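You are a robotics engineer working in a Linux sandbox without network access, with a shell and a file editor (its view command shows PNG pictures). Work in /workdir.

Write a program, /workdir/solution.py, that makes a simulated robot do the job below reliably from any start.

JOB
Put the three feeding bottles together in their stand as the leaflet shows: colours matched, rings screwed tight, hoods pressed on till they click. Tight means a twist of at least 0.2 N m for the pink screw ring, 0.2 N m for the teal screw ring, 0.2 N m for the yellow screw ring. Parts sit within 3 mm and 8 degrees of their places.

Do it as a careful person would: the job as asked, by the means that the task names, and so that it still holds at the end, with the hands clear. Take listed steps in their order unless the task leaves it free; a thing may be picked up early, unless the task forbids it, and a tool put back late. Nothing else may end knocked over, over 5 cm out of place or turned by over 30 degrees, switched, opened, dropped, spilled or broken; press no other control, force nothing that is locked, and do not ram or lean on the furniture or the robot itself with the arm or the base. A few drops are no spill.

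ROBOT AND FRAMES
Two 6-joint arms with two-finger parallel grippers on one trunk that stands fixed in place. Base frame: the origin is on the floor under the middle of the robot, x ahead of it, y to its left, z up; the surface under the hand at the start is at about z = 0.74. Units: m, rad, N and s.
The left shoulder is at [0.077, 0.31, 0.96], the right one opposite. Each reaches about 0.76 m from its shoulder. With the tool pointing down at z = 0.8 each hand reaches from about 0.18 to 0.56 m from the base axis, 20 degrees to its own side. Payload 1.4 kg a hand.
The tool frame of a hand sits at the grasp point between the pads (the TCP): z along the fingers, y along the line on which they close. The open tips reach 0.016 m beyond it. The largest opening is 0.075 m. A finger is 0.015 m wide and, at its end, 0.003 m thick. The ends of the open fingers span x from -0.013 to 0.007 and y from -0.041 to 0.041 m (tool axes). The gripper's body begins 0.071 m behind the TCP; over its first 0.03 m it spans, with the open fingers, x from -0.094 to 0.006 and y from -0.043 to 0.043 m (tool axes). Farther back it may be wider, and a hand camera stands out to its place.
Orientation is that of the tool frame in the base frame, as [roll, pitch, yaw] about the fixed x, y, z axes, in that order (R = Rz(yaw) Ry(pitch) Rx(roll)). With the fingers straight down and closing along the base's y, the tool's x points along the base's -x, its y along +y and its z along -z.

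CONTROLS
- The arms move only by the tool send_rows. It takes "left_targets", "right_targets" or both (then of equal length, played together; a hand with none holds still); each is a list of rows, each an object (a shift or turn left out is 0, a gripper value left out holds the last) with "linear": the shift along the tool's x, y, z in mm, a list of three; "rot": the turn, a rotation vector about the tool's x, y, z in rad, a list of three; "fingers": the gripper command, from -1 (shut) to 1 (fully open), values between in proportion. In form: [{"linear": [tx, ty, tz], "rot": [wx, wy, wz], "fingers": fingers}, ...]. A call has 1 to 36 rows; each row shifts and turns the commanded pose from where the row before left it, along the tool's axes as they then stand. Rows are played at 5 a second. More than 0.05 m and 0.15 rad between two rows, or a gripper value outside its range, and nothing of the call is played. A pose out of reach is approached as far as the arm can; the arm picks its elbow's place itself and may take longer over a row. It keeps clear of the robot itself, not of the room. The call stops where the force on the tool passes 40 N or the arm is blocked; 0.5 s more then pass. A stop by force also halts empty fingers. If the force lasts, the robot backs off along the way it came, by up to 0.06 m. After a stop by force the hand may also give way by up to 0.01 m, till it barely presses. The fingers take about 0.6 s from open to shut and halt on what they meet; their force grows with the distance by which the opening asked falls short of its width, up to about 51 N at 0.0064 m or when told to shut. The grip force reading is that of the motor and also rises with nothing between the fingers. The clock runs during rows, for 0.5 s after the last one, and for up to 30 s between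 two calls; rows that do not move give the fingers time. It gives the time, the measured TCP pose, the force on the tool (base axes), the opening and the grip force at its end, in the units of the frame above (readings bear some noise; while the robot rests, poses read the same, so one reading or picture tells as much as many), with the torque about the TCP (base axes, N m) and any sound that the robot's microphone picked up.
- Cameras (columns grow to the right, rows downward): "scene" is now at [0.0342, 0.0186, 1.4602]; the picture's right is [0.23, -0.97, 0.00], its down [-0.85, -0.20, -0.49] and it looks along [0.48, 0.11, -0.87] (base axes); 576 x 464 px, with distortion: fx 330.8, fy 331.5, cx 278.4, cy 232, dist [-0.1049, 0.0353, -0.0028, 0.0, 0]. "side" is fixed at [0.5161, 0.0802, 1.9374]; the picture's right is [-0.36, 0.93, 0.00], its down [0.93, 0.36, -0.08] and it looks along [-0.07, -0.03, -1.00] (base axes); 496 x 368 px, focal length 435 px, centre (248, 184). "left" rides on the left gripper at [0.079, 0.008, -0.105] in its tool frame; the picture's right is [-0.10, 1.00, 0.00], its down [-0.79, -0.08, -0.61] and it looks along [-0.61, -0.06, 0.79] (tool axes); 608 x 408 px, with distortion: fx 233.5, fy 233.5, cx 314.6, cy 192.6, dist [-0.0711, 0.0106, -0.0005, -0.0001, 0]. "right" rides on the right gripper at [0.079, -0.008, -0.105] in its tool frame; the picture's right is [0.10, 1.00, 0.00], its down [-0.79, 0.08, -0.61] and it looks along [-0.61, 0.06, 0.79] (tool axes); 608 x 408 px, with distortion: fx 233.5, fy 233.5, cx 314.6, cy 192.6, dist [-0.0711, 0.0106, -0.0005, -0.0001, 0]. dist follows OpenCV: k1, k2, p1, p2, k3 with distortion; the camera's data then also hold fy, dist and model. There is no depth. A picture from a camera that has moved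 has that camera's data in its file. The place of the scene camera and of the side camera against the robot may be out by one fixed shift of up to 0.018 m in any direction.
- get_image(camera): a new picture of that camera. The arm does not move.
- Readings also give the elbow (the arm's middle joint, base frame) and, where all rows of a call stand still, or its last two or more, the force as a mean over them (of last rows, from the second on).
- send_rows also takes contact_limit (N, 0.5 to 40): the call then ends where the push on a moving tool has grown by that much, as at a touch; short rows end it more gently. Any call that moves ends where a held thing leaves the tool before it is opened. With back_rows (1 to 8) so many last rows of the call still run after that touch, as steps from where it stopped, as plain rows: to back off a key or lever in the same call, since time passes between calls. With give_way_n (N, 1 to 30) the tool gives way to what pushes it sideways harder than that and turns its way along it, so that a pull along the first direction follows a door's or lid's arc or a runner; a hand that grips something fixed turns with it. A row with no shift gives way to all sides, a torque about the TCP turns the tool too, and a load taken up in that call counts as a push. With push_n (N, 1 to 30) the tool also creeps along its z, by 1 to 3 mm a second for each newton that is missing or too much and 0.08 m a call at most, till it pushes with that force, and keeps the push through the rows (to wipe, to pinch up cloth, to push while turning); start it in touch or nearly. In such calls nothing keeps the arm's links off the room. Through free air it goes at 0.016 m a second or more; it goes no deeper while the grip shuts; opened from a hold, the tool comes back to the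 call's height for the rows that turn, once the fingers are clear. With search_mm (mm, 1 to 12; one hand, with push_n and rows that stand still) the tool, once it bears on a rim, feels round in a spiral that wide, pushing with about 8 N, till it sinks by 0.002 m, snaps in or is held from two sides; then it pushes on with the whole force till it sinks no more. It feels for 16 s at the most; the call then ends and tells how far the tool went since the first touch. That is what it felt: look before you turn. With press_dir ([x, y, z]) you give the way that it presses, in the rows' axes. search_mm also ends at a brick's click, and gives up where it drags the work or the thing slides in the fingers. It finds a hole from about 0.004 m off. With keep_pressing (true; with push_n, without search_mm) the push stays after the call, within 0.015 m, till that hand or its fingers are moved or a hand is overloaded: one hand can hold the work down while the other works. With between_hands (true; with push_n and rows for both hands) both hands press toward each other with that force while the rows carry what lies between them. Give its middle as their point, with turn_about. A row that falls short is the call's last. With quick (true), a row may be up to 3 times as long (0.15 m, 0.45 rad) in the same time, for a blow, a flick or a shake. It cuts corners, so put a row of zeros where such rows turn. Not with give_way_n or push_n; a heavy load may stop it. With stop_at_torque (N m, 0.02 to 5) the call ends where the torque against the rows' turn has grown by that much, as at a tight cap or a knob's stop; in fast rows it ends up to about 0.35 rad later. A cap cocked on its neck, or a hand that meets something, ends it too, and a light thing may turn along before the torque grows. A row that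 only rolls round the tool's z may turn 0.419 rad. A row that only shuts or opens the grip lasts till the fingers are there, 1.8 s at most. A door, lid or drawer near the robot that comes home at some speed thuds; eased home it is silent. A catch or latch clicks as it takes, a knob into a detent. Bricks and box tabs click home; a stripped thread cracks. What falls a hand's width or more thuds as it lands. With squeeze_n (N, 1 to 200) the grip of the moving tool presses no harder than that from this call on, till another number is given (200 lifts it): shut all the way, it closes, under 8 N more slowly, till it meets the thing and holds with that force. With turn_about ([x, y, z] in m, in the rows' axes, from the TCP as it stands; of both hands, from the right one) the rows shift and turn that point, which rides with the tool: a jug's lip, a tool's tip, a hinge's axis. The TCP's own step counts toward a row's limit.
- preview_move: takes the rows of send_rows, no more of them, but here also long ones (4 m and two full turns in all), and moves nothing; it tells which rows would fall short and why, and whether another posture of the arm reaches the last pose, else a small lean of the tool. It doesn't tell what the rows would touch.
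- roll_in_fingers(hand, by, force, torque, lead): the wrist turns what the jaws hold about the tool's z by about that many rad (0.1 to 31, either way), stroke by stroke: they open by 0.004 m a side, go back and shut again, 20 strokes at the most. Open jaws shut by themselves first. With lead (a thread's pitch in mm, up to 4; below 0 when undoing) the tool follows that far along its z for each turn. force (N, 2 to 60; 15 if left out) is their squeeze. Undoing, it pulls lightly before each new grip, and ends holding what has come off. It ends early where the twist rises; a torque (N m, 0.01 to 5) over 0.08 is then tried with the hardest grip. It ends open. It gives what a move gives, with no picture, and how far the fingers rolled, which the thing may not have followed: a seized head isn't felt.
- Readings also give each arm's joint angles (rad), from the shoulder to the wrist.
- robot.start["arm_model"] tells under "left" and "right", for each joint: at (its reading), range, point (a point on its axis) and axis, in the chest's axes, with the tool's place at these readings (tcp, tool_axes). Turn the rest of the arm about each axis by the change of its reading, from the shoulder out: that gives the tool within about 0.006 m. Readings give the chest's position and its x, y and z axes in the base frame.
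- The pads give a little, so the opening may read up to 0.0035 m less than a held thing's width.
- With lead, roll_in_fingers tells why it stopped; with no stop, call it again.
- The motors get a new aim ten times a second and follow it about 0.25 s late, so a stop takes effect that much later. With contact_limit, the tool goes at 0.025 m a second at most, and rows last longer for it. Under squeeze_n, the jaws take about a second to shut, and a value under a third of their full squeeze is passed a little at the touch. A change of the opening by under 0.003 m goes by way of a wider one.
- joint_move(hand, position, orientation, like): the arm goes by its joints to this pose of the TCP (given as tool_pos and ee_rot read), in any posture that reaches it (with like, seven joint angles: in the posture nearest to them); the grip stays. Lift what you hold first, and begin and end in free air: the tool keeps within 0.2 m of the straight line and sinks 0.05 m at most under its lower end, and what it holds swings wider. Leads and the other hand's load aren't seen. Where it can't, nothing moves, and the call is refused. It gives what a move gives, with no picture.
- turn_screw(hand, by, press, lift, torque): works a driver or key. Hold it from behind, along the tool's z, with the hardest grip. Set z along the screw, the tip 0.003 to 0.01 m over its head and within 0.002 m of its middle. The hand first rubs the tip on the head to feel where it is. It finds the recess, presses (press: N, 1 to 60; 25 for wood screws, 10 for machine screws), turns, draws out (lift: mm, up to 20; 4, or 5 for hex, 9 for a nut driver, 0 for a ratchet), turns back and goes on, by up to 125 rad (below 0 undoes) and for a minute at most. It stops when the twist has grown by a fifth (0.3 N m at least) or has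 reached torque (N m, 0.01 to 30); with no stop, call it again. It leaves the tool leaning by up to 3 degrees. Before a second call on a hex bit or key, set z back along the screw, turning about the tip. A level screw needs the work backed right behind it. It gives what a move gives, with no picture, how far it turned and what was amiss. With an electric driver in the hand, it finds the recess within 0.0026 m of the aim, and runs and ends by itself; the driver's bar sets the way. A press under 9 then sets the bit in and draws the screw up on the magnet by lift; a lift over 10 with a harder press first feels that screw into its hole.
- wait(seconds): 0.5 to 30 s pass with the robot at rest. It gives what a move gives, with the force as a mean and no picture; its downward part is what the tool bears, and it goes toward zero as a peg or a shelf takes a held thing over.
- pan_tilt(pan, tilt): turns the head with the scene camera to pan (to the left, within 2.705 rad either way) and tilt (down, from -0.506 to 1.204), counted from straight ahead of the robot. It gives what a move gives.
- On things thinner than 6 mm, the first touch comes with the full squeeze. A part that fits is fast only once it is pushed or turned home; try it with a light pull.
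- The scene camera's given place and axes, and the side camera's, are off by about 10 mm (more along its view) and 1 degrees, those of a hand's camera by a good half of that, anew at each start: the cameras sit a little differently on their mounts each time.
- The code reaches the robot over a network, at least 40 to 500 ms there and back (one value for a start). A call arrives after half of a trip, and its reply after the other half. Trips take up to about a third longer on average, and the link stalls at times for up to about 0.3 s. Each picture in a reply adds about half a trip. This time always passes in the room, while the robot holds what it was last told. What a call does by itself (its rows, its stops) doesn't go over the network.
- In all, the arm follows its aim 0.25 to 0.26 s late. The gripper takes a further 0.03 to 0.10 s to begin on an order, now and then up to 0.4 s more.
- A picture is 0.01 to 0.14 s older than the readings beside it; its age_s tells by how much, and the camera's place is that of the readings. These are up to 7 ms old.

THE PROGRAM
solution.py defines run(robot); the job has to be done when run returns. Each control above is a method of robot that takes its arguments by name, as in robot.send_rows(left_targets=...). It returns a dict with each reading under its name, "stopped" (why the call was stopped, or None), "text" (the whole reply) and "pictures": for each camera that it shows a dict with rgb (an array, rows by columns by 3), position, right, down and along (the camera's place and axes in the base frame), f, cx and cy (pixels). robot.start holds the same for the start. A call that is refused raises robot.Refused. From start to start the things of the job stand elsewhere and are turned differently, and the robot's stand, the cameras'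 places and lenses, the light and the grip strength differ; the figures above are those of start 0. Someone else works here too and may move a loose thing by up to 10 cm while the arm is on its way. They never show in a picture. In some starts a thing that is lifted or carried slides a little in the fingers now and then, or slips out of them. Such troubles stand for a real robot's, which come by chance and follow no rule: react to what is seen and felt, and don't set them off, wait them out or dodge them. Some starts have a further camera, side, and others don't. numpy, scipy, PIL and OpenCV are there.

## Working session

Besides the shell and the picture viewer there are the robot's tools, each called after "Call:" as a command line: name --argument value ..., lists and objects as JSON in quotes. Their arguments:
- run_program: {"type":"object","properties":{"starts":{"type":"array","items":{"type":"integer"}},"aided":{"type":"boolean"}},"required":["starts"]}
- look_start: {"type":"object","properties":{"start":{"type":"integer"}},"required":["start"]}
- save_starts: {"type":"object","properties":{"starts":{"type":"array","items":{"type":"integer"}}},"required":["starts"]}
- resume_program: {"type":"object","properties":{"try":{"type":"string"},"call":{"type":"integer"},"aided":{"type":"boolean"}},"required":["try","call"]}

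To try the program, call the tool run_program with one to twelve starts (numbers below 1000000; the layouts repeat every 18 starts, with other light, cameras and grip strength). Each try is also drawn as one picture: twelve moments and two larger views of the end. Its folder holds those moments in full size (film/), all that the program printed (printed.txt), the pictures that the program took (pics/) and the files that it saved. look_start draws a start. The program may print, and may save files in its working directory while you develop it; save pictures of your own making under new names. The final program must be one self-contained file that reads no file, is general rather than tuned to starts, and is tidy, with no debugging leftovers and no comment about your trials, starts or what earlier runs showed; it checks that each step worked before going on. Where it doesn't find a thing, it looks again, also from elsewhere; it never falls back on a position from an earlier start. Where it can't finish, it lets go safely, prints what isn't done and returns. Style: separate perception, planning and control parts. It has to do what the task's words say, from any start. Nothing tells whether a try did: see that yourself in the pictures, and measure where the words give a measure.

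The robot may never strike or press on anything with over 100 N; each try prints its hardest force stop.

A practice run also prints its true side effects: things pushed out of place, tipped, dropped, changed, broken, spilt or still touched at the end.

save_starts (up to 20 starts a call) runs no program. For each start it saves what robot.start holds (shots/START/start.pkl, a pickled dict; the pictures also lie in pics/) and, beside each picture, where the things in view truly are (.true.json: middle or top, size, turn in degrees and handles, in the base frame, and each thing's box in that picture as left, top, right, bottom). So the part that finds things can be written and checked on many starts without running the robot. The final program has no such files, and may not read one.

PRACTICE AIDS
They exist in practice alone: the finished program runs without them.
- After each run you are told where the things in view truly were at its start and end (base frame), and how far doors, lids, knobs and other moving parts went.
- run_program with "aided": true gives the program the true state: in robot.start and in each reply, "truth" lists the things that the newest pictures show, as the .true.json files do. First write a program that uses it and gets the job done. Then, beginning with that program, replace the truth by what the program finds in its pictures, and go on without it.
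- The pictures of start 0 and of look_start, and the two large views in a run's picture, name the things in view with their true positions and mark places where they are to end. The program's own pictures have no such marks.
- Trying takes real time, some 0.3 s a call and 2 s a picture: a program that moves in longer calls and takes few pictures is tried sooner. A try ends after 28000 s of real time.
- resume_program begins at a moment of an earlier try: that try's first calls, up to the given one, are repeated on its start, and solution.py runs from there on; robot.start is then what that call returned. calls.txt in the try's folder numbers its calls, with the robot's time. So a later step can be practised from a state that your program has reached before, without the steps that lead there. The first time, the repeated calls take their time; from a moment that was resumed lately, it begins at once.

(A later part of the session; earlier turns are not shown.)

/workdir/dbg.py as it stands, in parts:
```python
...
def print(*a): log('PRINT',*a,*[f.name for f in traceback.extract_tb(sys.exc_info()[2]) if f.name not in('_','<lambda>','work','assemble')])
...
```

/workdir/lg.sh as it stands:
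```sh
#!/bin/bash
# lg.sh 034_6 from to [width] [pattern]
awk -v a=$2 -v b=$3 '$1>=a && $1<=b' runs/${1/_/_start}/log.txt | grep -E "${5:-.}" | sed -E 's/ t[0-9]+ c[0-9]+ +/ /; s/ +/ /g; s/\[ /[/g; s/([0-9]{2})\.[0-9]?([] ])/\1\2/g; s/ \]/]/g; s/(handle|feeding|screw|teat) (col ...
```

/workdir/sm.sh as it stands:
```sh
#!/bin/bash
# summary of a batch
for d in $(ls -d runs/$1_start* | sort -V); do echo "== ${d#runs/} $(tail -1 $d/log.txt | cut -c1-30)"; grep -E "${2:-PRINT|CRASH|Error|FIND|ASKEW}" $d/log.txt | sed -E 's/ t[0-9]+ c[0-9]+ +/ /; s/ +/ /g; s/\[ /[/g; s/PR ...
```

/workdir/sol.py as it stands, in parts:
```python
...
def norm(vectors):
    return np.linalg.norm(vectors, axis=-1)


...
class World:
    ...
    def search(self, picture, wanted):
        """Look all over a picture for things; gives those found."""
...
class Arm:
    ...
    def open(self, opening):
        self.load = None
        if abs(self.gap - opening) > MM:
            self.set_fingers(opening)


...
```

Call:
run_program --starts '[90,91,92,94,97,98,99,103,104,105,106,107]' --aided true

```text
start 90: the program ran to its end; ended at 1774 s after 783 calls; force stops 0; side effects: none; picture: runs/047_start90/film.png
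truly, at the start (base frame, m): white bottle stand middle [0.464, 0.236, 0.754], turned -35.0 degrees; pink feeding bottle middle [0.309, 0.488, 0.802], turned -28.0 degrees; pink handle collar middle [0.585, 0.564, 0.775], turned -92.0 degrees; vent straw middle [0.622, -0.088, 0.755], turned 74.0 degrees; teat middle [0.479, 0.051, 0.76], turned 168.0 degrees; teal feeding bottle middle [0.582, 0.447, 0.806], turned -92.0 degrees; teal handle collar middle [0.357, 0.632, 0.769], turned 142.0 degrees; vent straw middle [0.375, -0.315, 0.753], turned -102.0 degrees; teat middle [0.456, -0.094, 0.764], turned 96.0 degrees; yellow feeding bottle middle [0.398, 0.452, 0.806], turned -92.0 degrees; yellow handle collar middle [0.493, 0.567, 0.775], turned -92.0 degrees; vent straw middle [0.525, -0.249, 0.756], turned -34.0 degrees; teat middle [0.442, -0.211, 0.764], turned -90.0 degrees; pink screw ring middle [0.346, 0.051, 0.75], turned 179.0 degrees; pink teat hood middle [0.719, -0.192, 0.766], turned 28.0 degrees; teal screw ring middle [0.362, -0.035, 0.754], turned -90.0 degrees
truly, at the end (base frame, m): white bottle stand middle [0.465, 0.236, 0.754], turned -35.0 degrees; pink feeding bottle middle [0.365, 0.311, 0.808], turned -25.0 degrees; pink handle collar middle [0.365, 0.311, 0.825], turned 144.0 degrees; vent straw middle [0.568, 0.167, 0.841], turned 49.0 degrees; teat middle [0.466, 0.24, 0.892], turned -140.0 degrees; teal feeding bottle middle [0.467, 0.239, 0.808], turned -110.0 degrees; teal handle collar middle [0.466, 0.24, 0.825], turned 144.0 degrees; vent straw middle [0.365, 0.31, 0.841], turned 148.0 degrees; teat middle [0.365, 0.31, 0.892], turned 167.0 degrees; yellow feeding bottle middle [0.568, 0.167, 0.808], turned -130.0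 degrees; yellow handle collar middle [0.569, 0.167, 0.825], turned 145.0 degrees; vent straw middle [0.465, 0.239, 0.841], turned 130.0 degrees; teat middle [0.568, 0.167, 0.892], turned -48.0 degrees; pink screw ring middle [0.365, 0.311, 0.867], turned 61.0 degrees; pink teat hood middle [0.365, 0.311, 0.898], turned 80.0 degrees; teal screw ring middle [0.467, 0.239, 0.867], turned -137.0 degrees

start 91: the program ran to its end; ended at 1748 s after 875 calls; force stops 1, the hardest at 40 N; side effects: none; picture: runs/047_start91/film.png
truly, at the start (base frame, m): white bottle stand middle [0.505, 0.175, 0.754], turned -90.0 degrees; pink feeding bottle middle [0.469, 0.443, 0.806], turned -91.0 degrees; pink handle collar middle [0.585, 0.605, 0.756], turned -1.0 degrees; vent straw middle [0.319, -0.192, 0.756], turned -107.0 degrees; teat middle [0.744, -0.112, 0.76], turned -54.0 degrees; teal feeding bottle middle [0.608, 0.342, 0.802], turned -82.0 degrees; teal handle collar middle [0.36, 0.308, 0.767], turned 51.0 degrees; vent straw middle [0.335, -0.051, 0.755], turned 16.0 degrees; teat middle [0.316, 0.103, 0.76], turned 83.0 degrees; yellow feeding bottle middle [0.377, 0.445, 0.806], turned -91.0 degrees; yellow handle collar middle [0.331, 0.646, 0.767], turned -122.0 degrees; vent straw middle [0.382, -0.373, 0.753], turned -162.0 degrees; teat middle [0.468, -0.273, 0.764], turned 56.0 degrees; pink screw ring middle [0.353, -0.26, 0.754], turned -90.0 degrees; pink teat hood middle [0.621, 0.177, 0.766], turned 61.0 degrees; teal screw ring middle [0.386, 0.037, 0.75], turned -89.0 degrees
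truly, at the end (base frame, m): white bottle stand middle [0.505, 0.175, 0.754], turned -90.0 degrees; pink feeding bottle middle [0.509, 0.3, 0.808], turned -116.0 degrees; pink handle collar middle [0.509, 0.3, 0.825], turned -91.0 degrees; vent straw middle [0.509, 0.3, 0.841], turned -4.0 degrees; teat middle [0.509, 0.3, 0.892], turned -46.0 degrees; teal feeding bottle middle [0.509, 0.174, 0.808], turned -103.0 degrees; teal handle collar middle [0.509, 0.175, 0.825], turned -90.0 degrees; vent straw middle [0.509, 0.175, 0.841], turned 40.0 degrees; teat middle [0.509, 0.175, 0.892], turned 107.0 degrees; yellow feeding bottle middle [0.509, 0.049, 0.808], turned -145.0 degrees; yellow handle collar middle [0.508, 0.049, 0.825], turned 90.0 degrees; vent straw middle [0.508, 0.049, 0.841], turned 121.0 degrees; teat middle [0.508, 0.049, 0.892], turned 9.0 degrees; pink screw ring middle [0.509, 0.3, 0.867], turned 124.0 degrees; pink teat hood middle [0.509, 0.3, 0.898], turned 135.0 degrees; teal screw ring middle [0.509, 0.174, 0.867], turned 151.0 degrees

start 92: the program ran to its end; ended at 1751 s after 801 calls; force stops 0; side effects: none; picture: runs/047_start92/film.png
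truly, at the start (base frame, m): white bottle stand middle [0.455, 0.175, 0.754], turned -90.0 degrees; pink feeding bottle middle [0.344, 0.342, 0.802], turned -120.0 degrees; pink handle collar middle [0.556, 0.576, 0.761], turned -30.0 degrees; vent straw middle [0.652, -0.256, 0.753], turned -81.0 degrees; teat middle [0.615, -0.083, 0.76], turned 118.0 degrees; teal feeding bottle middle [0.558, 0.34, 0.802], turned 163.0 degrees; teal handle collar middle [0.285, 0.495, 0.769], turned -126.0 degrees; vent straw middle [0.518, -0.059, 0.755], turned -177.0 degrees; teat middle [0.351, -0.198, 0.764], turned -62.0 degrees; yellow feeding bottle middle [0.299, 0.187, 0.802], turned -63.0 degrees; yellow handle collar middle [0.43, 0.557, 0.775], turned -90.0 degrees; vent straw middle [0.372, -0.113, 0.757], turned 98.0 degrees; teat middle [0.457, -0.129, 0.764], turned -74.0 degrees; pink screw ring middle [0.476, -0.401, 0.75], turned 91.0 degrees; pink teat hood middle [0.307, 0.031, 0.766], turned 10.0 degrees; teal screw ring middle [0.312, -0.085, 0.754], turned -90.0 degrees
truly, at the end (base frame, m): white bottle stand middle [0.455, 0.174, 0.754], turned -90.0 degrees; pink feeding bottle middle [0.459, 0.299, 0.808], turned -134.0 degrees; pink handle collar middle [0.458, 0.299, 0.825], turned -91.0 degrees; vent straw middle [0.458, 0.049, 0.841], turned 179.0 degrees; teat middle [0.458, 0.049, 0.892], turned 152.0 degrees; teal feeding bottle middle [0.458, 0.175, 0.808], turned 139.0 degrees; teal handle collar middle [0.459, 0.175, 0.825], turned 88.0 degrees; vent straw middle [0.458, 0.299, 0.841], turned 18.0 degrees; teat middle [0.458, 0.299, 0.892], turned -22.0 degrees; yellow feeding bottle middle [0.458, 0.049, 0.808], turned -60.0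 degrees; yellow handle collar middle [0.459, 0.049, 0.825], turned 90.0 degrees; vent straw middle [0.459, 0.174, 0.841], turned 175.0 degrees; teat middle [0.459, 0.174, 0.892], turned -32.0 degrees; pink screw ring middle [0.459, 0.299, 0.867], turned 68.0 degrees; pink teat hood middle [0.459, 0.299, 0.898], turned 62.0 degrees; teal screw ring middle [0.458, 0.175, 0.867], turned 121.0 degrees

start 94: the program ran to its end; ended at 1899 s after 789 calls; force stops 0; side effects: none; picture: runs/047_start94/film.png
truly, at the start (base frame, m): white bottle stand middle [0.404, 0.191, 0.754], turned 75.0 degrees; pink feeding bottle middle [0.463, 0.508, 0.806], turned 35.0 degrees; pink handle collar middle [0.582, 0.593, 0.769], turned -110.0 degrees; vent straw middle [0.261, 0.069, 0.753], turned 6.0 degrees; teat middle [0.351, -0.388, 0.76], turned -90.0 degrees; teal feeding bottle middle [0.581, 0.282, 0.802], turned -165.0 degrees; teal handle collar middle [0.275, 0.576, 0.757], turned -88.0 degrees; vent straw middle [0.396, -0.093, 0.757], turned -55.0 degrees; teat middle [0.392, -0.173, 0.764], turned -90.0 degrees; yellow feeding bottle middle [0.338, 0.44, 0.806], turned -90.0 degrees; yellow handle collar middle [0.419, 0.63, 0.756], turned 153.0 degrees; vent straw middle [0.618, -0.08, 0.753], turned -1.0 degrees; teat middle [0.392, -0.261, 0.764], turned -90.0 degrees; pink screw ring middle [0.461, -0.357, 0.75], turned 18.0 degrees; pink teat hood middle [0.568, 0.119, 0.766], turned -169.0 degrees; teal screw ring middle [0.312, -0.085, 0.754], turned -90.0 degrees
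truly, at the end (base frame, m): white bottle stand middle [0.404, 0.191, 0.754], turned 75.0 degrees; pink feeding bottle middle [0.368, 0.071, 0.808], turned -32.0 degrees; pink handle collar middle [0.367, 0.071, 0.825], turned 75.0 degrees; vent straw middle [0.399, 0.191, 0.841], turned 92.0 degrees; teat middle [0.399, 0.191, 0.892], turned -29.0 degrees; teal feeding bottle middle [0.4, 0.191, 0.808], turned -178.0 degrees; teal handle collar middle [0.4, 0.191, 0.825], turned -105.0 degrees; vent straw middle [0.367, 0.071, 0.841], turned 80.0 degrees; teat middle [0.431, 0.313, 0.892], turned -39.0 degrees; yellow feeding bottle middle [0.431, 0.313, 0.808], turned -112.0 degrees; yellow handle collar middle [0.431, 0.313, 0.825], turned 74.0 degrees; vent straw middle [0.431, 0.313, 0.841], turned 106.0 degrees; teat middle [0.367, 0.071, 0.892], turned -95.0 degrees; pink screw ring middle [0.368, 0.071, 0.867], turned -65.0 degrees; pink teat hood middle [0.368, 0.071, 0.898], turned 161.0 degrees; teal screw ring middle [0.4, 0.191, 0.867], turned -148.0 degrees

start 97: the program ran to its end; ended at 2299 s after 1112 calls; force stops 0; side effects: none; picture: runs/047_start97/film.png
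truly, at the start (base frame, m): white bottle stand middle [0.586, 0.133, 0.754], turned -93.0 degrees; pink feeding bottle middle [0.477, 0.413, 0.806], turned -90.0 degrees; pink handle collar middle [0.5, 0.586, 0.761], turned -51.0 degrees; vent straw middle [0.376, 0.08, 0.753], turned -39.0 degrees; teat middle [0.492, -0.033, 0.76], turned 90.0 degrees; teal feeding bottle middle [0.467, 0.184, 0.802], turned 20.0 degrees; teal handle collar middle [0.348, 0.202, 0.767], turned -121.0 degrees; vent straw middle [0.701, -0.359, 0.753], turned -137.0 degrees; teat middle [0.36, -0.024, 0.76], turned 88.0 degrees; yellow feeding bottle middle [0.449, 0.267, 0.802], turned 85.0 degrees; yellow handle collar middle [0.72, 0.491, 0.767], turned -140.0 degrees; vent straw middle [0.374, -0.216, 0.758], turned 126.0 degrees; teat middle [0.474, -0.214, 0.764], turned -160.0 degrees; pink screw ring middle [0.472, -0.407, 0.75], turned 180.0 degrees; pink teat hood middle [0.72, -0.139, 0.766], turned -69.0 degrees; teal screw ring middle [0.362, -0.135, 0.754], turned -90.0 degrees
truly, at the end (base frame, m): white bottle stand middle [0.586, 0.133, 0.754], turned -93.0 degrees; pink feeding bottle middle [0.595, 0.258, 0.808], turned -108.0 degrees; pink handle collar middle [0.595, 0.258, 0.825], turned -93.0 degrees; vent straw middle [0.595, 0.258, 0.841], turned -50.0 degrees; teat middle [0.59, 0.134, 0.892], turned 76.0 degrees; teal feeding bottle middle [0.59, 0.133, 0.808], turned 50.0 degrees; teal handle collar middle [0.59, 0.133, 0.825], turned -93.0 degrees; vent straw middle [0.59, 0.134, 0.841], turned -12.0 degrees; teat middle [0.595, 0.258, 0.892], turned 157.0 degrees; yellow feeding bottle middle [0.584, 0.008, 0.808], turned 57.0 degrees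; yellow handle collar middle [0.583, 0.007, 0.825], turned -93.0 degrees; vent straw middle [0.584, 0.007, 0.841], turned 98.0 degrees; teat middle [0.584, 0.008, 0.892], turned -162.0 degrees; pink screw ring middle [0.595, 0.258, 0.867], turned 59.0 degrees; pink teat hood middle [0.595, 0.258, 0.898], turned -64.0 degrees; teal screw ring middle [0.59, 0.133, 0.867], turned 113.0 degrees

start 98: the program ran to its end; ended at 2215 s after 1087 calls; force stops 0; side effects: none; picture: runs/047_start98/film.png
truly, at the start (base frame, m): white bottle stand middle [0.549, 0.138, 0.754], turned -89.0 degrees; pink feeding bottle middle [0.53, 0.39, 0.806], turned -90.0 degrees; pink handle collar middle [0.643, 0.568, 0.769], turned -141.0 degrees; vent straw middle [0.721, -0.315, 0.753], turned 29.0 degrees; teat middle [0.405, 0.018, 0.76], turned 17.0 degrees; teal feeding bottle middle [0.436, 0.451, 0.806], turned 128.0 degrees; teal handle collar middle [0.789, 0.441, 0.767], turned 157.0 degrees; vent straw middle [0.681, -0.21, 0.756], turned 73.0 degrees; teat middle [0.338, -0.199, 0.76], turned -174.0 degrees; yellow feeding bottle middle [0.448, 0.27, 0.802], turned 164.0 degrees; yellow handle collar middle [0.53, 0.507, 0.775], turned -90.0 degrees; vent straw middle [0.602, -0.256, 0.757], turned -63.0 degrees; teat middle [0.492, -0.311, 0.764], turned -90.0 degrees; pink screw ring middle [0.412, -0.311, 0.754], turned -90.0 degrees; pink teat hood middle [0.409, -0.405, 0.766], turned -121.0 degrees; teal screw ring middle [0.404, 0.13, 0.75], turned 173.0 degrees
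truly, at the end (base frame, m): white bottle stand middle [0.548, 0.137, 0.754], turned -89.0 degrees; pink feeding bottle middle [0.55, 0.263, 0.808], turned -104.0 degrees; pink handle collar middle [0.55, 0.263, 0.825], turned -90.0 degrees; vent straw middle [0.549, 0.263, 0.841], turned 114.0 degrees; teat middle [0.55, 0.263, 0.892], turned 97.0 degrees; teal feeding bottle middle [0.552, 0.138, 0.808], turned 83.0 degrees; teal handle collar middle [0.551, 0.138, 0.825], turned 90.0 degrees; vent straw middle [0.551, 0.139, 0.841], turned 21.0 degrees; teat middle [0.552, 0.139, 0.892], turned 174.0 degrees; yellow feeding bottle middle [0.554, 0.013, 0.808], turned 133.0 degrees; yellow handle collar middle [0.553, 0.013, 0.825], turned 91.0 degrees; vent straw middle [0.554, 0.013, 0.841], turned 75.0 degrees; teat middle [0.554, 0.013, 0.892], turned -20.0 degrees; pink screw ring middle [0.55, 0.263, 0.867], turned -139.0 degrees; pink teat hood middle [0.55, 0.263, 0.898], turned 36.0 degrees; teal screw ring middle [0.552, 0.138, 0.867], turned -8.0 degrees

start 99: the program ran to its end; ended at 2608 s after 1090 calls; force stops 0; side effects: none; picture: runs/047_start99/film.png
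truly, at the start (base frame, m): white bottle stand middle [0.555, 0.125, 0.754], turned -90.0 degrees; pink feeding bottle middle [0.786, 0.408, 0.802], turned -12.0 degrees; pink handle collar middle [0.679, 0.586, 0.767], turned 121.0 degrees; vent straw middle [0.609, -0.118, 0.761], turned -9.0 degrees; teat middle [0.341, 0.158, 0.76], turned 45.0 degrees; teal feeding bottle middle [0.647, 0.28, 0.802], turned 5.0 degrees; teal handle collar middle [0.415, 0.585, 0.769], turned 86.0 degrees; vent straw middle [0.742, -0.203, 0.753], turned 161.0 degrees; teat middle [0.615, -0.415, 0.76], turned 90.0 degrees; yellow feeding bottle middle [0.447, 0.18, 0.802], turned 137.0 degrees; yellow handle collar middle [0.53, 0.507, 0.775], turned -90.0 degrees; vent straw middle [0.475, -0.151, 0.757], turned 6.0 degrees; teat middle [0.508, -0.417, 0.76], turned 73.0 degrees; pink screw ring middle [0.427, -0.02, 0.75], turned 135.0 degrees; pink teat hood middle [0.435, -0.44, 0.766], turned -86.0 degrees; teal screw ring middle [0.412, -0.135, 0.754], turned -90.0 degrees
truly, at the end (base frame, m): white bottle stand middle [0.56, 0.123, 0.754], turned -91.0 degrees; pink feeding bottle middle [0.565, 0.248, 0.808], turned -10.0 degrees; pink handle collar middle [0.565, 0.248, 0.825], turned -93.0 degrees; vent straw middle [0.565, 0.248, 0.841], turned 115.0 degrees; teat middle [0.565, 0.248, 0.892], turned 68.0 degrees; teal feeding bottle middle [0.564, 0.124, 0.808], turned -9.0 degrees; teal handle collar middle [0.564, 0.124, 0.825], turned -92.0 degrees; vent straw middle [0.564, 0.124, 0.841], turned -37.0 degrees; teat middle [0.561, -0.002, 0.892], turned 136.0 degrees; yellow feeding bottle middle [0.562, -0.002, 0.808], turned 119.0 degrees; yellow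 handle collar middle [0.561, -0.002, 0.825], turned -91.0 degrees; vent straw middle [0.562, -0.002, 0.841], turned 142.0 degrees; teat middle [0.564, 0.124, 0.892], turned 176.0 degrees; pink screw ring middle [0.565, 0.248, 0.867], turned -11.0 degrees; pink teat hood middle [0.565, 0.248, 0.898], turned 5.0 degrees; teal screw ring middle [0.564, 0.124, 0.867], turned 127.0 degrees

start 103: the program ran to its end; ended at 1979 s after 876 calls; force stops 0; side effects: none; picture: runs/047_start103/film.png
truly, at the start (base frame, m): white bottle stand middle [0.505, 0.125, 0.754], turned -90.0 degrees; pink feeding bottle middle [0.39, 0.243, 0.802], turned 143.0 degrees; pink handle collar middle [0.572, 0.507, 0.775], turned -90.0 degrees; vent straw middle [0.599, 0.124, 0.753], turned -40.0 degrees; teat middle [0.416, -0.039, 0.76], turned 61.0 degrees; teal feeding bottle middle [0.682, 0.498, 0.802], turned -68.0 degrees; teal handle collar middle [0.343, 0.371, 0.769], turned 53.0 degrees; vent straw middle [0.569, -0.195, 0.757], turned -24.0 degrees; teat middle [0.436, -0.192, 0.764], turned 26.0 degrees; yellow feeding bottle middle [0.616, 0.302, 0.802], turned 145.0 degrees; yellow handle collar middle [0.48, 0.507, 0.775], turned -90.0 degrees; vent straw middle [0.581, -0.075, 0.758], turned 159.0 degrees; teat middle [0.405, -0.461, 0.76], turned 175.0 degrees; pink screw ring middle [0.362, -0.311, 0.754], turned -90.0 degrees; pink teat hood middle [0.667, -0.405, 0.766], turned 178.0 degrees; teal screw ring middle [0.343, 0.117, 0.75], turned -93.0 degrees
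truly, at the end (base frame, m): white bottle stand middle [0.505, 0.125, 0.754], turned -90.0 degrees; pink feeding bottle middle [0.51, 0.25, 0.808], turned 142.0 degrees; pink handle collar middle [0.51, 0.249, 0.825], turned -89.0 degrees; vent straw middle [0.51, 0.25, 0.841], turned 69.0 degrees; teat middle [0.508, -0.001, 0.892], turned 52.0 degrees; teal feeding bottle middle [0.509, 0.124, 0.808], turned -112.0 degrees; teal handle collar middle [0.51, 0.124, 0.825], turned -89.0 degrees; vent straw middle [0.508, -0.001, 0.841], turned 46.0 degrees; teat middle [0.51, 0.25, 0.892], turned 64.0 degrees; yellow feeding bottle middle [0.509, -0.001, 0.808], turned 110.0 degrees; yellow handle collar middle [0.508, -0.001, 0.825], turned 90.0 degrees; vent straw middle [0.509, 0.124, 0.841], turned 119.0 degrees; teat middle [0.51, 0.124, 0.892], turned -48.0 degrees; pink screw ring middle [0.51, 0.25, 0.867], turned -176.0 degrees; pink teat hood middle [0.51, 0.25, 0.898], turned -14.0 degrees; teal screw ring middle [0.509, 0.124, 0.867], turned 108.0 degrees

start 104: the program ran to its end; ended at 1655 s after 860 calls; force stops 0; side effects: none; picture: runs/047_start104/film.png
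truly, at the start (base frame, m): white bottle stand middle [0.455, 0.125, 0.754], turned -90.0 degrees; pink feeding bottle middle [0.644, 0.374, 0.802], turned 0.0 degrees; pink handle collar middle [0.522, 0.507, 0.775], turned -90.0 degrees; vent straw middle [0.336, -0.011, 0.753], turned -149.0 degrees; teat middle [0.554, -0.017, 0.76], turned 16.0 degrees; teal feeding bottle middle [0.522, 0.39, 0.806], turned -90.0 degrees; teal handle collar middle [0.325, 0.181, 0.767], turned -43.0 degrees; vent straw middle [0.641, -0.27, 0.753], turned -147.0 degrees; teat middle [0.392, -0.223, 0.764], turned -90.0 degrees; yellow feeding bottle middle [0.353, 0.448, 0.806], turned 101.0 degrees; yellow handle collar middle [0.272, 0.419, 0.767], turned 95.0 degrees; vent straw middle [0.529, -0.387, 0.753], turned -61.0 degrees; teat middle [0.697, -0.321, 0.76], turned -131.0 degrees; pink screw ring middle [0.428, -0.398, 0.75], turned -156.0 degrees; pink teat hood middle [0.643, -0.171, 0.766], turned 26.0 degrees; teal screw ring middle [0.257, -0.05, 0.75], turned 91.0 degrees
truly, at the end (base frame, m): white bottle stand middle [0.455, 0.125, 0.754], turned -90.0 degrees; pink feeding bottle middle [0.459, 0.25, 0.808], turned 28.0 degrees; pink handle collar middle [0.459, 0.25, 0.825], turned 89.0 degrees; vent straw middle [0.46, 0.125, 0.841], turned 120.0 degrees; teat middle [0.33, 0.216, 0.76], turned 0.0 degrees; teal feeding bottle middle [0.46, 0.124, 0.808], turned -121.0 degrees; teal handle collar middle [0.46, 0.124, 0.825], turned -90.0 degrees; vent straw middle [0.46, 0.25, 0.841], turned 154.0 degrees; teat middle [0.46, 0.25, 0.892], turned -53.0 degrees; yellow feeding bottle middle [0.459, 0.0, 0.808], turned 42.0 degrees; yellow handle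 collar middle [0.46, 0.0, 0.825], turned -70.0 degrees; vent straw middle [0.458, -0.001, 0.841], turned -168.0 degrees; teat middle [0.459, 0.125, 0.892], turned -109.0 degrees; pink screw ring middle [0.459, 0.25, 0.867], turned 164.0 degrees; pink teat hood middle [0.459, 0.25, 0.898], turned 115.0 degrees; teal screw ring middle [0.46, 0.124, 0.867], turned -44.0 degrees

start 105: the program ran to its end; ended at 1881 s after 780 calls; force stops 0; side effects: none; picture: runs/047_start105/film.png
truly, at the start (base frame, m): white bottle stand middle [0.455, 0.175, 0.754], turned -90.0 degrees; pink feeding bottle middle [0.43, 0.44, 0.806], turned -90.0 degrees; pink handle collar middle [0.574, 0.624, 0.767], turned -50.0 degrees; vent straw middle [0.477, -0.323, 0.753], turned 66.0 degrees; teat middle [0.748, -0.087, 0.76], turned 116.0 degrees; teal feeding bottle middle [0.331, 0.304, 0.802], turned -161.0 degrees; teal handle collar middle [0.413, 0.627, 0.769], turned -105.0 degrees; vent straw middle [0.288, 0.004, 0.753], turned -76.0 degrees; teat middle [0.412, -0.173, 0.764], turned -90.0 degrees; yellow feeding bottle middle [0.338, 0.44, 0.806], turned -90.0 degrees; yellow handle collar middle [0.555, 0.34, 0.767], turned 91.0 degrees; vent straw middle [0.755, -0.111, 0.753], turned -110.0 degrees; teat middle [0.241, -0.266, 0.76], turned -122.0 degrees; pink screw ring middle [0.291, -0.375, 0.75], turned -5.0 degrees; pink teat hood middle [0.491, -0.173, 0.77], turned -90.0 degrees; teal screw ring middle [0.302, 0.178, 0.75], turned 10.0 degrees
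truly, at the end (base frame, m): white bottle stand middle [0.455, 0.174, 0.754], turned -90.0 degrees; pink feeding bottle middle [0.459, 0.3, 0.808], turned -113.0 degrees; pink handle collar middle [0.459, 0.3, 0.825], turned -90.0 degrees; teat middle [0.459, 0.299, 0.892], turned 154.0 degrees; teal feeding bottle middle [0.459, 0.175, 0.808], turned -177.0 degrees; teal handle collar middle [0.459, 0.175, 0.825], turned 90.0 degrees; vent straw middle [0.458, 0.049, 0.841], turned -150.0 degrees; teat middle [0.458, 0.049, 0.892], turned -73.0 degrees; yellow feeding bottle middle [0.458, 0.049, 0.808], turned -152.0 degrees; yellow handle collar middle [0.457, 0.049, 0.825], turned -91.0 degrees; vent straw middle [0.458, 0.175, 0.841], turned 31.0 degrees; teat middle [0.459, 0.176, 0.892], turned -56.0 degrees; pink screw ring middle [0.459, 0.3, 0.867], turned -138.0 degrees; pink teat hood middle [0.459, 0.3, 0.898], turned -45.0 degrees; teal screw ring middle [0.459, 0.175, 0.867], turned -163.0 degrees; teal teat hood middle [0.459, 0.175, 0.898], turned 97.0 degrees

start 106: the program ran to its end; ended at 1682 s after 774 calls; force stops 0; side effects: none; picture: runs/047_start106/film.png
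truly, at the start (base frame, m): white bottle stand middle [0.521, 0.068, 0.754], turned -95.0 degrees; pink feeding bottle middle [0.405, 0.243, 0.802], turned -84.0 degrees; pink handle collar middle [0.701, 0.417, 0.769], turned -6.0 degrees; vent straw middle [0.634, 0.026, 0.753], turned 86.0 degrees; teat middle [0.413, -0.106, 0.76], turned 6.0 degrees; teal feeding bottle middle [0.349, 0.421, 0.802], turned -9.0 degrees; teal handle collar middle [0.436, 0.462, 0.775], turned -90.0 degrees; vent straw middle [0.671, -0.439, 0.753], turned -56.0 degrees; teat middle [0.506, -0.457, 0.76], turned -68.0 degrees; yellow feeding bottle middle [0.379, 0.149, 0.802], turned -67.0 degrees; yellow handle collar middle [0.528, 0.462, 0.775], turned -90.0 degrees; vent straw middle [0.71, -0.403, 0.753], turned -75.0 degrees; teat middle [0.739, -0.248, 0.76], turned 112.0 degrees; pink screw ring middle [0.382, -0.433, 0.75], turned -16.0 degrees; pink teat hood middle [0.571, -0.273, 0.77], turned -90.0 degrees; teal screw ring middle [0.398, -0.033, 0.75], turned -11.0 degrees
truly, at the end (base frame, m): white bottle stand middle [0.521, 0.068, 0.754], turned -95.0 degrees; pink feeding bottle middle [0.535, 0.192, 0.808], turned -115.0 degrees; pink handle collar middle [0.535, 0.192, 0.825], turned -95.0 degrees; vent straw middle [0.525, 0.067, 0.841], turned -37.0 degrees; teat middle [0.535, 0.192, 0.892], turned 74.0 degrees; teal feeding bottle middle [0.525, 0.067, 0.808], turned -59.0 degrees; teal handle collar middle [0.525, 0.067, 0.825], turned -93.0 degrees; vent straw middle [0.535, 0.192, 0.841], turned 95.0 degrees; teat middle [0.525, 0.067, 0.892], turned -2.0 degrees; yellow feeding bottle middle [0.515, -0.058, 0.808], turned -94.0 degrees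; yellow handle collar middle [0.515, -0.058, 0.825], turned 86.0 degrees; vent straw middle [0.786, -0.467, 0.753], turned -159.0 degrees; teat middle [0.739, -0.248, 0.76], turned 112.0 degrees; pink screw ring middle [0.535, 0.192, 0.867], turned -40.0 degrees; pink teat hood middle [0.535, 0.192, 0.898], turned 25.0 degrees; teal screw ring middle [0.525, 0.067, 0.867], turned 179.0 degrees

start 107: the program ran to its end; ended at 1696 s after 805 calls; force stops 0; side effects: none; picture: runs/047_start107/film.png
truly, at the start (base frame, m): white bottle stand middle [0.494, 0.15, 0.754], turned -91.0 degrees; pink feeding bottle middle [0.593, 0.139, 0.802], turned -82.0 degrees; pink handle collar middle [0.658, 0.567, 0.756], turned -26.0 degrees; vent straw middle [0.554, -0.098, 0.758], turned 2.0 degrees; teat middle [0.712, -0.357, 0.76], turned 121.0 degrees; teal feeding bottle middle [0.626, 0.3, 0.802], turned -124.0 degrees; teal handle collar middle [0.325, 0.587, 0.767], turned -164.0 degrees; vent straw middle [0.675, -0.212, 0.753], turned 164.0 degrees; teat middle [0.309, -0.034, 0.76], turned 101.0 degrees; yellow feeding bottle middle [0.37, 0.178, 0.802], turned 159.0 degrees; yellow handle collar middle [0.529, 0.579, 0.769], turned 93.0 degrees; vent straw middle [0.56, -0.426, 0.753], turned 154.0 degrees; teat middle [0.442, -0.311, 0.764], turned -90.0 degrees; pink screw ring middle [0.38, -0.408, 0.75], turned 163.0 degrees; pink teat hood middle [0.554, -0.275, 0.77], turned 159.0 degrees; teal screw ring middle [0.449, -0.13, 0.754], turned 22.0 degrees
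truly, at the end (base frame, m): white bottle stand middle [0.495, 0.15, 0.754], turned -91.0 degrees; pink feeding bottle middle [0.501, 0.275, 0.808], turned -65.0 degrees; pink handle collar middle [0.5, 0.275, 0.825], turned -92.0 degrees; vent straw middle [0.495, 0.024, 0.841], turned 13.0 degrees; teat middle [0.499, 0.15, 0.892], turned 149.0 degrees; teal feeding bottle middle [0.499, 0.15, 0.808], turned -142.0 degrees; teal handle collar middle [0.499, 0.15, 0.825], turned 88.0 degrees; vent straw middle [0.501, 0.275, 0.841], turned 172.0 degrees; teat middle [0.501, 0.275, 0.892], turned 125.0 degrees; yellow feeding bottle middle [0.495, 0.024, 0.808], turned 153.0 degrees; yellow handle collar middle [0.495, 0.024, 0.825], turned -91.0 degrees; vent straw middle [0.499, 0.15, 0.841], turned 148.0 degrees; teat middle [0.495, 0.024, 0.892], turned -16.0 degrees; pink screw ring middle [0.501, 0.275, 0.867], turned 149.0 degrees; pink teat hood middle [0.501, 0.275, 0.898], turned -94.0 degrees; teal screw ring middle [0.499, 0.15, 0.867], turned -117.0 degrees
```

```bash
cd /workdir; ./sm.sh 047 "PRINT|CRASH|Error|FIND|ASKEW" 130 22
```

```text
== 047_start90 783 t1774 c286 END
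173 FIND ['blue straw', 'blue straw']
783 All three bottles are put together.
== 047_start91 875 t1748 c253 END
94 seat True 0.67 ASKEW [503.6 45.1 807.9] t4 yellow bottle [502.6 46.7 807. ] y-52 t0 true [509 50 808] y-145 t0
360 pink teat: stopped in row 8 (right hand): the force on the tool passed its limit at 40 N (the readings are from after the stop
653 pink ring: the left hand is held off its aim pick close_on settle
805 teal hood: the teal hood has moved pick
875 All three bottles are put together.
== 047_start92 801 t1751 c338 END
374 yellow teat: the white teat slid in the fingers aim go travel follow send _check_load
376 yellow teat: the white teat slipped out of the fingers set_down hover go travel follow send _check_load
376 FIND ['white teat']
801 All three bottles are put together.
== 047_start94 789 t1899 c258 END
68 seat True 0.64 ASKEW [429.6 314.9 809.3] t6 yellow bottle [425.3 315.2 807.5] y-29 t0 true [431 313 808] y-119 t0
267 yellow straw: the blue straw has moved pick
372 pink teat: the white teat did not go down into its seat put_on
789 All three bottles are put together.
== 047_start97 1112 t2299 c397 END
151 pink collar: the left hand is held off its aim set_down settle
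256 yellow collar: the yellow collar slid in the fingers aim go travel follow send _check_load
279 yellow collar: the yellow collar slipped out of the fingers set_down hover go travel follow send _check_load
279 FIND ['yellow collar']
325 teal straw: the blue straw slipped out of the fingers aim go travel follow send _check_load
325 FIND ['blue straw']
430 teal straw: the blue straw is not where it was pick
430 FIND ['blue straw']
467 teal straw: the right hand is held off its aim pick close_on settle
1112 All three bottles are put together.
== 047_start98 1087 t2215 c325 END
217 teal collar: the fingers did not close well on the teal collar pick close_on
355 teal straw: the fingers did not close well on the blue straw pick close_on
372 teal straw: the blue straw slipped out of the fingers set_down hover go travel follow send _check_load
372 FIND ['blue straw']
452 seat True 0.50 ASKEW [549.4 248.1 896.6] t15 white teat [555.6 250.9 891.9] y52 t0 true [544 260 897] y75 t17
455 seat True 0.72 ASKEW [550.3 249.1 894.9] t17 white teat [555.7 251. 892.1] y52 t0 true [544 260 897] y75 t17
455 pink teat: the white teat is not in its seat check_seated
523 pink teat: out of the left arm's reach put_on lower settle glide follow
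544 pink teat: out of the left arm's reach put_on lower settle glide follow
570 pink teat: out of the left arm's reach put_on let_go glide follow
1087 All three bottles are put together.
== 047_start99 1090 t2608 c406 END
133 seat True 0.83 ASKEW [563.6 249.9 806.9] t3 pink bottle [562.5 250. 807.8] y0 t0 true [566 248 808] y-11 t0
198 pink collar: the fingers did not close well on the pink collar pick close_on
204 pink collar: the pink collar is not where it was pick
204 FIND ['pink collar']
318 seat True 0.41 ASKEW [564.5 257. 844.8] t10 blue straw [566.6 249.9 840.6] y74 t0 true [564 256 845] y70 t10
320 seat True 0.33 ASKEW [567.5 254.2 843.5] t7 blue straw [566.6 249.8 840.6] y74 t0 true [564 256 845] y70 t10
320 pink straw: the blue straw is not in its seat check_seated
361 teal straw: the fingers did not close well on the blue straw pick close_on
367 teal straw: the blue straw is not where it was pick
367 FIND ['blue straw']
439 pink teat: out of the left arm's reach put_on lower settle glide follow
489 seat True 0.59 ASKEW [567. -1.8 888.1] t0 white teat [565.8 -1.5 891.8] y44 t0 true [562 -2 892] y134 t0
1090 All three bottles are put together.
== 047_start103 876 t1978 c357 END
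90 seat True 0.65 ASKEW [517.5 -5.2 807.2] t5 yellow bottle [515.5 -2.6 807.5] y-30 t0 true [509 0 808] y113 t0
800 pink hood: the pink hood has moved pick
876 All three bottles are put together.
== 047_start104 860 t1654 c220 END
243 pink straw: the blue straw has moved pick
392 yellow teat: the white teat did not go down into its seat put_on
422 yellow teat: the white teat did not go down into its seat put_on
450 yellow teat: the white teat did not go down into its seat put_on
471 yellow teat: the white teat did not go down into its seat put_on
499 yellow teat: the white teat did not go down into its seat put_on
529 yellow teat: the white teat did not go down into its seat put_on
555 yellow teat: the white teat did not go down into its seat put_on
578 yellow teat: the white teat did not go down into its seat put_on
860 Not done: teat of the yellow bottle, ring of the yellow bottle, hood of the yellow bottle, handles of the yellow bottle
== 047_start105 780 t1881 c271 END
170 pink collar: the fingers did not close well on the pink collar pick close_on
202 yellow straw: the blue straw has moved pick
780 All three bottles are put together.
== 047_start106 774 t1682 c335 END
228 yellow straw: the blue straw slipped out of the fingers pick glide follow send _check_load
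228 FIND ['blue straw']
253 teal straw: the blue straw slipped out of the fingers pick glide follow send _check_load
253 FIND ['blue straw']
310 yellow straw: no way to take the blue straw pick
316 yellow straw: no way to take the blue straw pick
322 yellow straw: no way to take the blue straw pick
328 yellow straw: no way to take the blue straw pick
334 yellow straw: no way to take the blue straw pick
340 yellow straw: no way to take the blue straw pick
346 yellow straw: no way to take the blue straw pick
438 teal ring: the teal ring did not go down into its seat put_on
774 Not done: straw of the yellow bottle, teat of the yellow bottle, ring of the yellow bottle, hood of the yellow bottle, handles
== 047_start107 805 t1696 c276 END
353 yellow teat: out of the right arm's reach put_on lower settle glide follow
805 All three bottles are put together.
```

```bash
cd /workdir; grep -n "yellow" runs/047_start104/log.txt | grep -E "TASK" | head -5 | cut -c1-150; ./lg.sh 047_104 355 395 190
```

```text
36:65 t138 c53 TASK yellow bottle [346.4 454.6 805.6] y0 t0 true [353 448 806] y101 t0 -> yellow MB 281
87:136 t272 c70 TASK yellow collar [265.8 425.6 767.4] y95 t0 true [272 419 767] y95 t0 -> yellow MB 294
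140:212 t442 c101 TASK blue straw [ 526.4 -380.7  753.2] y-57 t77 true [ 529 -387  753] y-61 t76 -> yellow MB 324
232:344 t726 c145 TASK white teat [549.5 -10.3 760. ] y0 t0 true [554 -17 760] y16 t0 -> yellow MB 324
274:392 t806 c150 TASK white teat [454.1   5.6 917.5] y-37 t0 true [458   0 919] y-21 t12 -> yellow MB 324
355 settle 3 [0.1 0.2 -0.9] F [0.3 0.4 0.7] 
356 grip 0.0338 [0.6 0.2 -1.]
357 glide [-1.5 -0.7 -5.2] F [-0.8 -0.6 -0.7] teat [548 -10 784] y0 t0 true [554 -17 784] y16 t0 gap 0.0338
358 look right 5 d [0.6 -0.7 0.] bad blue_straw(0.6 0.13 0.4 0) HELD [-3.9 -0.1 0.8] [-22 0.5 -52]
360 look right 13 d [-0. 0.5 0.5] bad HELD [-4.6 -1.3 3.4] [-30 8.1 -47]
360 put [454 6.7 891] tilt 33 bottle [454 6.7 807] y-67 t0 true [459 0 808] y35 t0
362 look right 12 d [0.1 -0.2 0.4] bad HELD [-4.8 -1.3 4.] [-30 8.1 -47]
366 settle 4 [-0.6 0.7 1.] F [-1.6 -0.8 -0.5] teat [454 7.5 907] y-37 t0 true [458 1 910] y-21 t12
367 MOVED vent straw [459 0 841] t0 [463 2 842] t2 put_on lower glide
367 glide [4.8 4.3 11] F [-0.1 -0.1 4.5] teat [459 11 904] y-37 t1 true [463 5 906] y-21 t13 gap 0.0338
368 MOVED vent straw [463 2 842] t2 [460 -1 841] t0 put_on lower glide
368 glide [-1.1 0.2 -2.6] F [-0.4 0.4 -0.2] teat [451 5.5 910] y-37 t0 true [455 0 912] y-21 t12 gap 0.0338
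372 settle 4 [-0.6 1.3 -0.5] F [1.2 0.7 2.] teat [452 6.5 906] y-37 t0 true [456 0 908] y-21 t12
373 MOVED vent straw [460 -1 841] t0 [463 2 842] t2 put_on lower glide
373 glide [5.4 4.9 11] F [-0.6 -0.3 3.9] teat [458 10 904] y-37 t2 true [462 4 907] y-21 t13 gap 0.0338
374 MOVED vent straw [463 2 842] t2 [460 0 841] t0 put_on lower glide
374 glide [-1.5 1.6 -1.1] F [-2.4 -0.9 -0.6] teat [454 6.5 911] y-37 t0 true [458 1 914] y-20 t12 gap 0.0338
378 settle 4 [-1.2 1.1 -1.] F [-0.5 -0.2 0.3] teat [455 5.9 905] y-37 t0 true [460 -2 907] y-21 t12
379 MOVED vent straw [460 0 841] t0 [463 2 842] t2 put_on lower glide
379 glide [2.3 2.5 9.7] F [0.6 0.6 3.7] teat [458 7.4 902] y-37 t1 true [463 0 905] y-21 t13 gap 0.0338
380 MOVED vent straw [463 2 842] t2 [460 0 841] t0 put_on lower glide
380 glide [-2.2 0.9 -3.2] F [0.9 0.6 -1.8] teat [450 9.7 909] y-37 t0 true [454 4 911] y-20 t12 gap 0.0338
384 settle 4 [0. 1.4 -0.2] F [0.5 0. 0.4] teat [453 10 906] y-37 t0 true [457 4 909] y-20 t12
385 MOVED bottle [459 0 808] t0 [463 2 810] t4 put_on lower glide
385 MOVED collar [460 1 825] t0 [463 2 827] t4 put_on lower glide
385 MOVED vent straw [460 0 841] t0 [466 4 842] t4 put_on lower glide
385 glide [6.5 5.4 12] F [0.5 -0.1 6.5] teat [459 14 905] y-37 t2 true [463 8 907] y-21 t14 gap 0.0338
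386 MOVED bottle [463 2 810] t4 [459 0 808] t0 put_on lower glide
386 MOVED collar [463 2 827] t4 [459 -1 825] t0 put_on lower glide
386 MOVED vent straw [466 4 842] t4 [458 0 841] t0 put_on lower glide
386 glide [-1. 1.4 0.2] F [-2.9 -1. -0.5] teat [455 9.7 913] y-37 t0 true [459 4 915] y-20 t12 gap 0.0338
390 settle 4 [-1.1 0.8 -1.] F [-1.4 -0.8 0.3] teat [455 9.1 905] y-36 t0 true [461 2 908] y-21 t12
391 MOVED vent straw [458 0 841] t0 [463 3 842] t3 put_on lower glide
391 glide [6.6 3.2 11] F [1. -0.1 5.8] teat [463 11 904] y-37 t2 true [467 6 907] y-21 t13 gap 0.0338
392 MOVED vent straw [463 3 842] t3 [460 0 841] t0 assemble put_on glide
392 glide [-0.6 -1.2 -2.3] F [0.4 -0.8 -0.8] teat [454 5.6 917] y-37 t0 true [458 0 919] y-21 t12 gap 0.0338
392 PRINT The teat of the yellow bottle: the white teat did not go down into its seat put_on
392 TASK teat [454 5.6 917] y-37 t0 true [458 0 919] y-21 t12 -> yellow MB 324
394 look right 11 d [-0.3 -0.2 -0.3] bad yellow_collar(0.9 0.28 0.8 1) HELD [-4.4 -1.6 2.8] [-30 8.4 -47]
394 put [455 6.7 891] tilt 33 bottle [455 6.7 807] y-67 t0 true [459 0 808] y39 t0
```

```bash
cd /workdir; cat sh.py | head -30; python3 sh.py 047_104 2 2.2 230,140,470,380 358 360 362 394; cat tk.py
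```

```text
import sys,glob,cv2
from dv import grid
# sh.py run cols scale [crop=x0,y0,x1,y1] calls...
run,cols,sc=sys.argv[1],int(sys.argv[2]),float(sys.argv[3]);a=sys.argv[4:];c=(0,0,9999,9999)
if ',' in a[0]: c=tuple(map(int,a.pop(0).split(',')))
d=glob.glob('/workdir/runs/'+run.replace('_','_start'))[0]
grid([cv2.imread(f'{d}/ov/{n}.jpg')[c[1]:c[3],c[0]:c[2],::-1] for n in a],cols,sc=sc)
import os;os.environ['OPENBLAS_NUM_THREADS']='1'
import pickle,glob,cv2,numpy as np,sol as S
from sol import *
from dv import grid,showfit,overlay,classes
np.set_printoptions(precision=1,suppress=True,linewidth=200)
class U(pickle.Unpickler):
    def persistent_load(s,i):
        if i[0]=='pic':
            p=Picture.__new__(Picture);p.focal,p.centre,p.size=i[1:4];p.valid=np.unpackbits(i[4])[:p.size.prod()].reshape(p.size[::-1]).astype(bool);return p
        return None if i[0]=='robot' else getattr(S,i[1]) if i[0]=='class' else SHAPES[i[1]] if i[0]=='shape' else []
def rdir(run): return glob.glob('/workdir/runs/'+run.replace('_','_start'))[0]
def calls(run,d='tk'): return sorted(int(f[:-4]) for f in os.listdir(rdir(run)+'/'+d))
def load(run,n):
    W,h,d,T=U(open(f'{rdir(run)}/tk/{n}.pkl','rb')).load();d['rgb']=cv2.imdecode(d['rgb'],1);return W,W.develop(h,d),T
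def job(run,n): return U(open(f'{rdir(run)}/st/{n}.pkl','rb')).load()
def true(p,T):
    L=[t for t in T if t['name'].split()[-1]==p.kind and (t['name'].split()[0] not in COLOURS or t['name'].split()[0]==p.colour)]
    if not L: return None
    t=min(L,key=lambda t:norm(p.position-t['centre']));return shift(t['centre'])@spin(Z,t['yaw']*DEG)@spin(X,t['tilt']*DEG)
```

View /workdir/v/a.png

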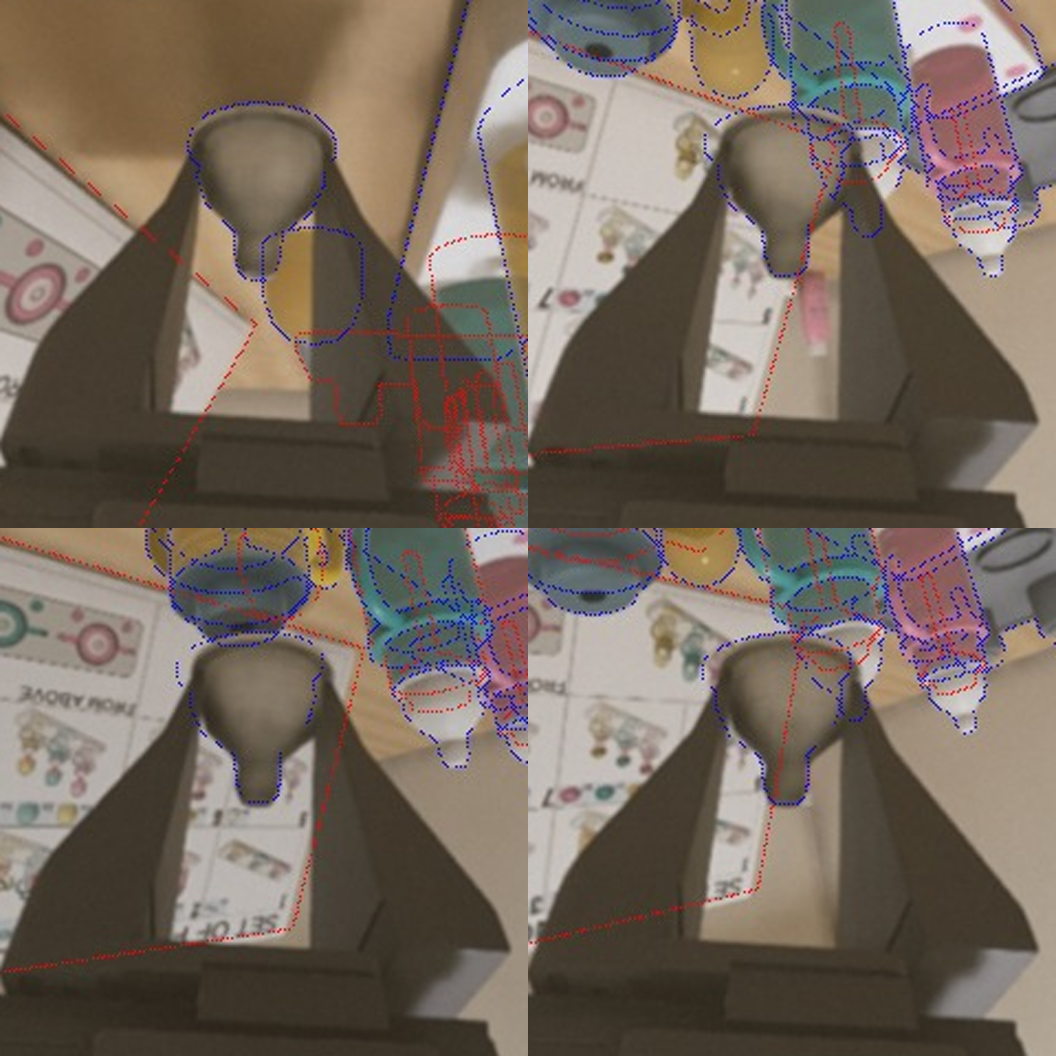

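```bash
cd /workdir; cat > ih.py <<'EOF'
# in-hand changes of pose and true tilt at first settle of each put
import sys,re,glob,numpy as np
num=lambda s:np.array(s.split(),float)
for d in sorted(sum((glob.glob(f'runs/{r}_start*') for r in sys.argv[1:]),[])):
    H=[];put=False
    for l in open(d+'/log.txt'):
        if ' pick ' in l and 'site' in l: H=[];site=re.search(r'site (\d+)',l)[1]
        m=re.search(r'HELD \[(.*?)\] \[(.*?)\]',l)
        if m: H.append((l.split()[0],num(m[1]),num(m[2])))
        if re.search(r' put \[',l): put=True
        m=re.search(r'settle .* (\w+) \[.*\] y\S+ t(\d+) true .* t(\d+)',l)
        if m and put:
            put=False;J=[(b[0],(b[1]-a[1]).round().astype(int),(b[2]-a[2]).round().astype(int)) for a,b in zip(H,H[1:]) if np.linalg.norm(b[2]-a[2])>4.5 or np.linalg.norm(b[1]-a[1])>3]
            if abs(int(m[2])-int(m[3]))>3 or J and m[1] in('teat','ring','hood'): print(d[5:],l.split()[0],m[1],site,'est',m[2],'true',m[3],*['%s%s%s'%j for j in J])
            H=H[-1:]
EOF
python3 ih.py 039 047 | sed 's/  */ /g' | cut -c1-170
```

```text
039_start57 305 teat 0 est 0 true 5 299[1 0 0][6 1 0]
039_start59 212 straw 0 est 0 true 4
039_start59 670 hood 0 est 0 true 6 665[ 4 0 -2][ 4 0 -1]
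039_start60 259 straw 1 est 0 true 4
039_start63 453 teat 0 est 0 true 4
039_start63 599 ring 0 est 0 true 0 593[0 0 0][-5 0 2]
039_start64 255 straw 0 est 0 true 10
039_start68 197 straw 0 est 1 true 33 191[-14 -2 0][22 3 18] 193[ 6 0 -3][-8 1 -8]
039_start68 339 straw 2 est 0 true 30
039_start68 418 teat 0 est 0 true 4 414[-7 0 5][-3 0 3]
047_start104 366 teat 0 est 0 true 12 360[-1 -1 3][-8 8 5]
047_start104 397 teat 0 est 0 true 12
047_start104 430 teat 0 est 1 true 20 426[ 3 0 -1][-6 3 5]
047_start104 455 teat 0 est 0 true 20 452[ 2 -1 -4][-2 -2 1]
047_start104 476 teat 0 est 0 true 21
047_start104 508 teat 0 est 1 true 21
047_start104 536 teat 0 est 1 true 33 531[ 4 -1 -1][-6 0 7] 533[ 2 0 -2][-2 1 4]
047_start104 560 teat 0 est 0 true 33
047_start105 251 straw 0 est 0 true 6
047_start107 258 straw 7 est 0 true 5
047_start107 332 teat 0 est 0 true 7 326[1 0 0][ 4 2 -1]
047_start107 353 teat 0 est 16 true 0 353[-4 0 -1][15 0 -4]
047_start97 538 teat 0 est 0 true 5
047_start97 728 ring 0 est 0 true 0 725[2 0 4][-3 -1 2]
047_start97 1079 hood 1 est 0 true 8
047_start98 286 straw 0 est 0 true 8
047_start98 436 teat 0 est 0 true 6 432[0 0 1][ 6 0 -2]
047_start98 523 teat 0 est 10 true 1 523[0 0 1][10 0 -2]
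047_start98 544 teat 0 est 12 true 4 544[1 0 2][11 0 -3]
047_start98 568 teat 0 est 0 true 8 567[0 0 0][ 8 0 -2]
047_start99 64 bottle 0 est 0 true 4
047_start99 439 teat 0 est 0 true 6 437[-1 0 1][ 6 0 -2]
```

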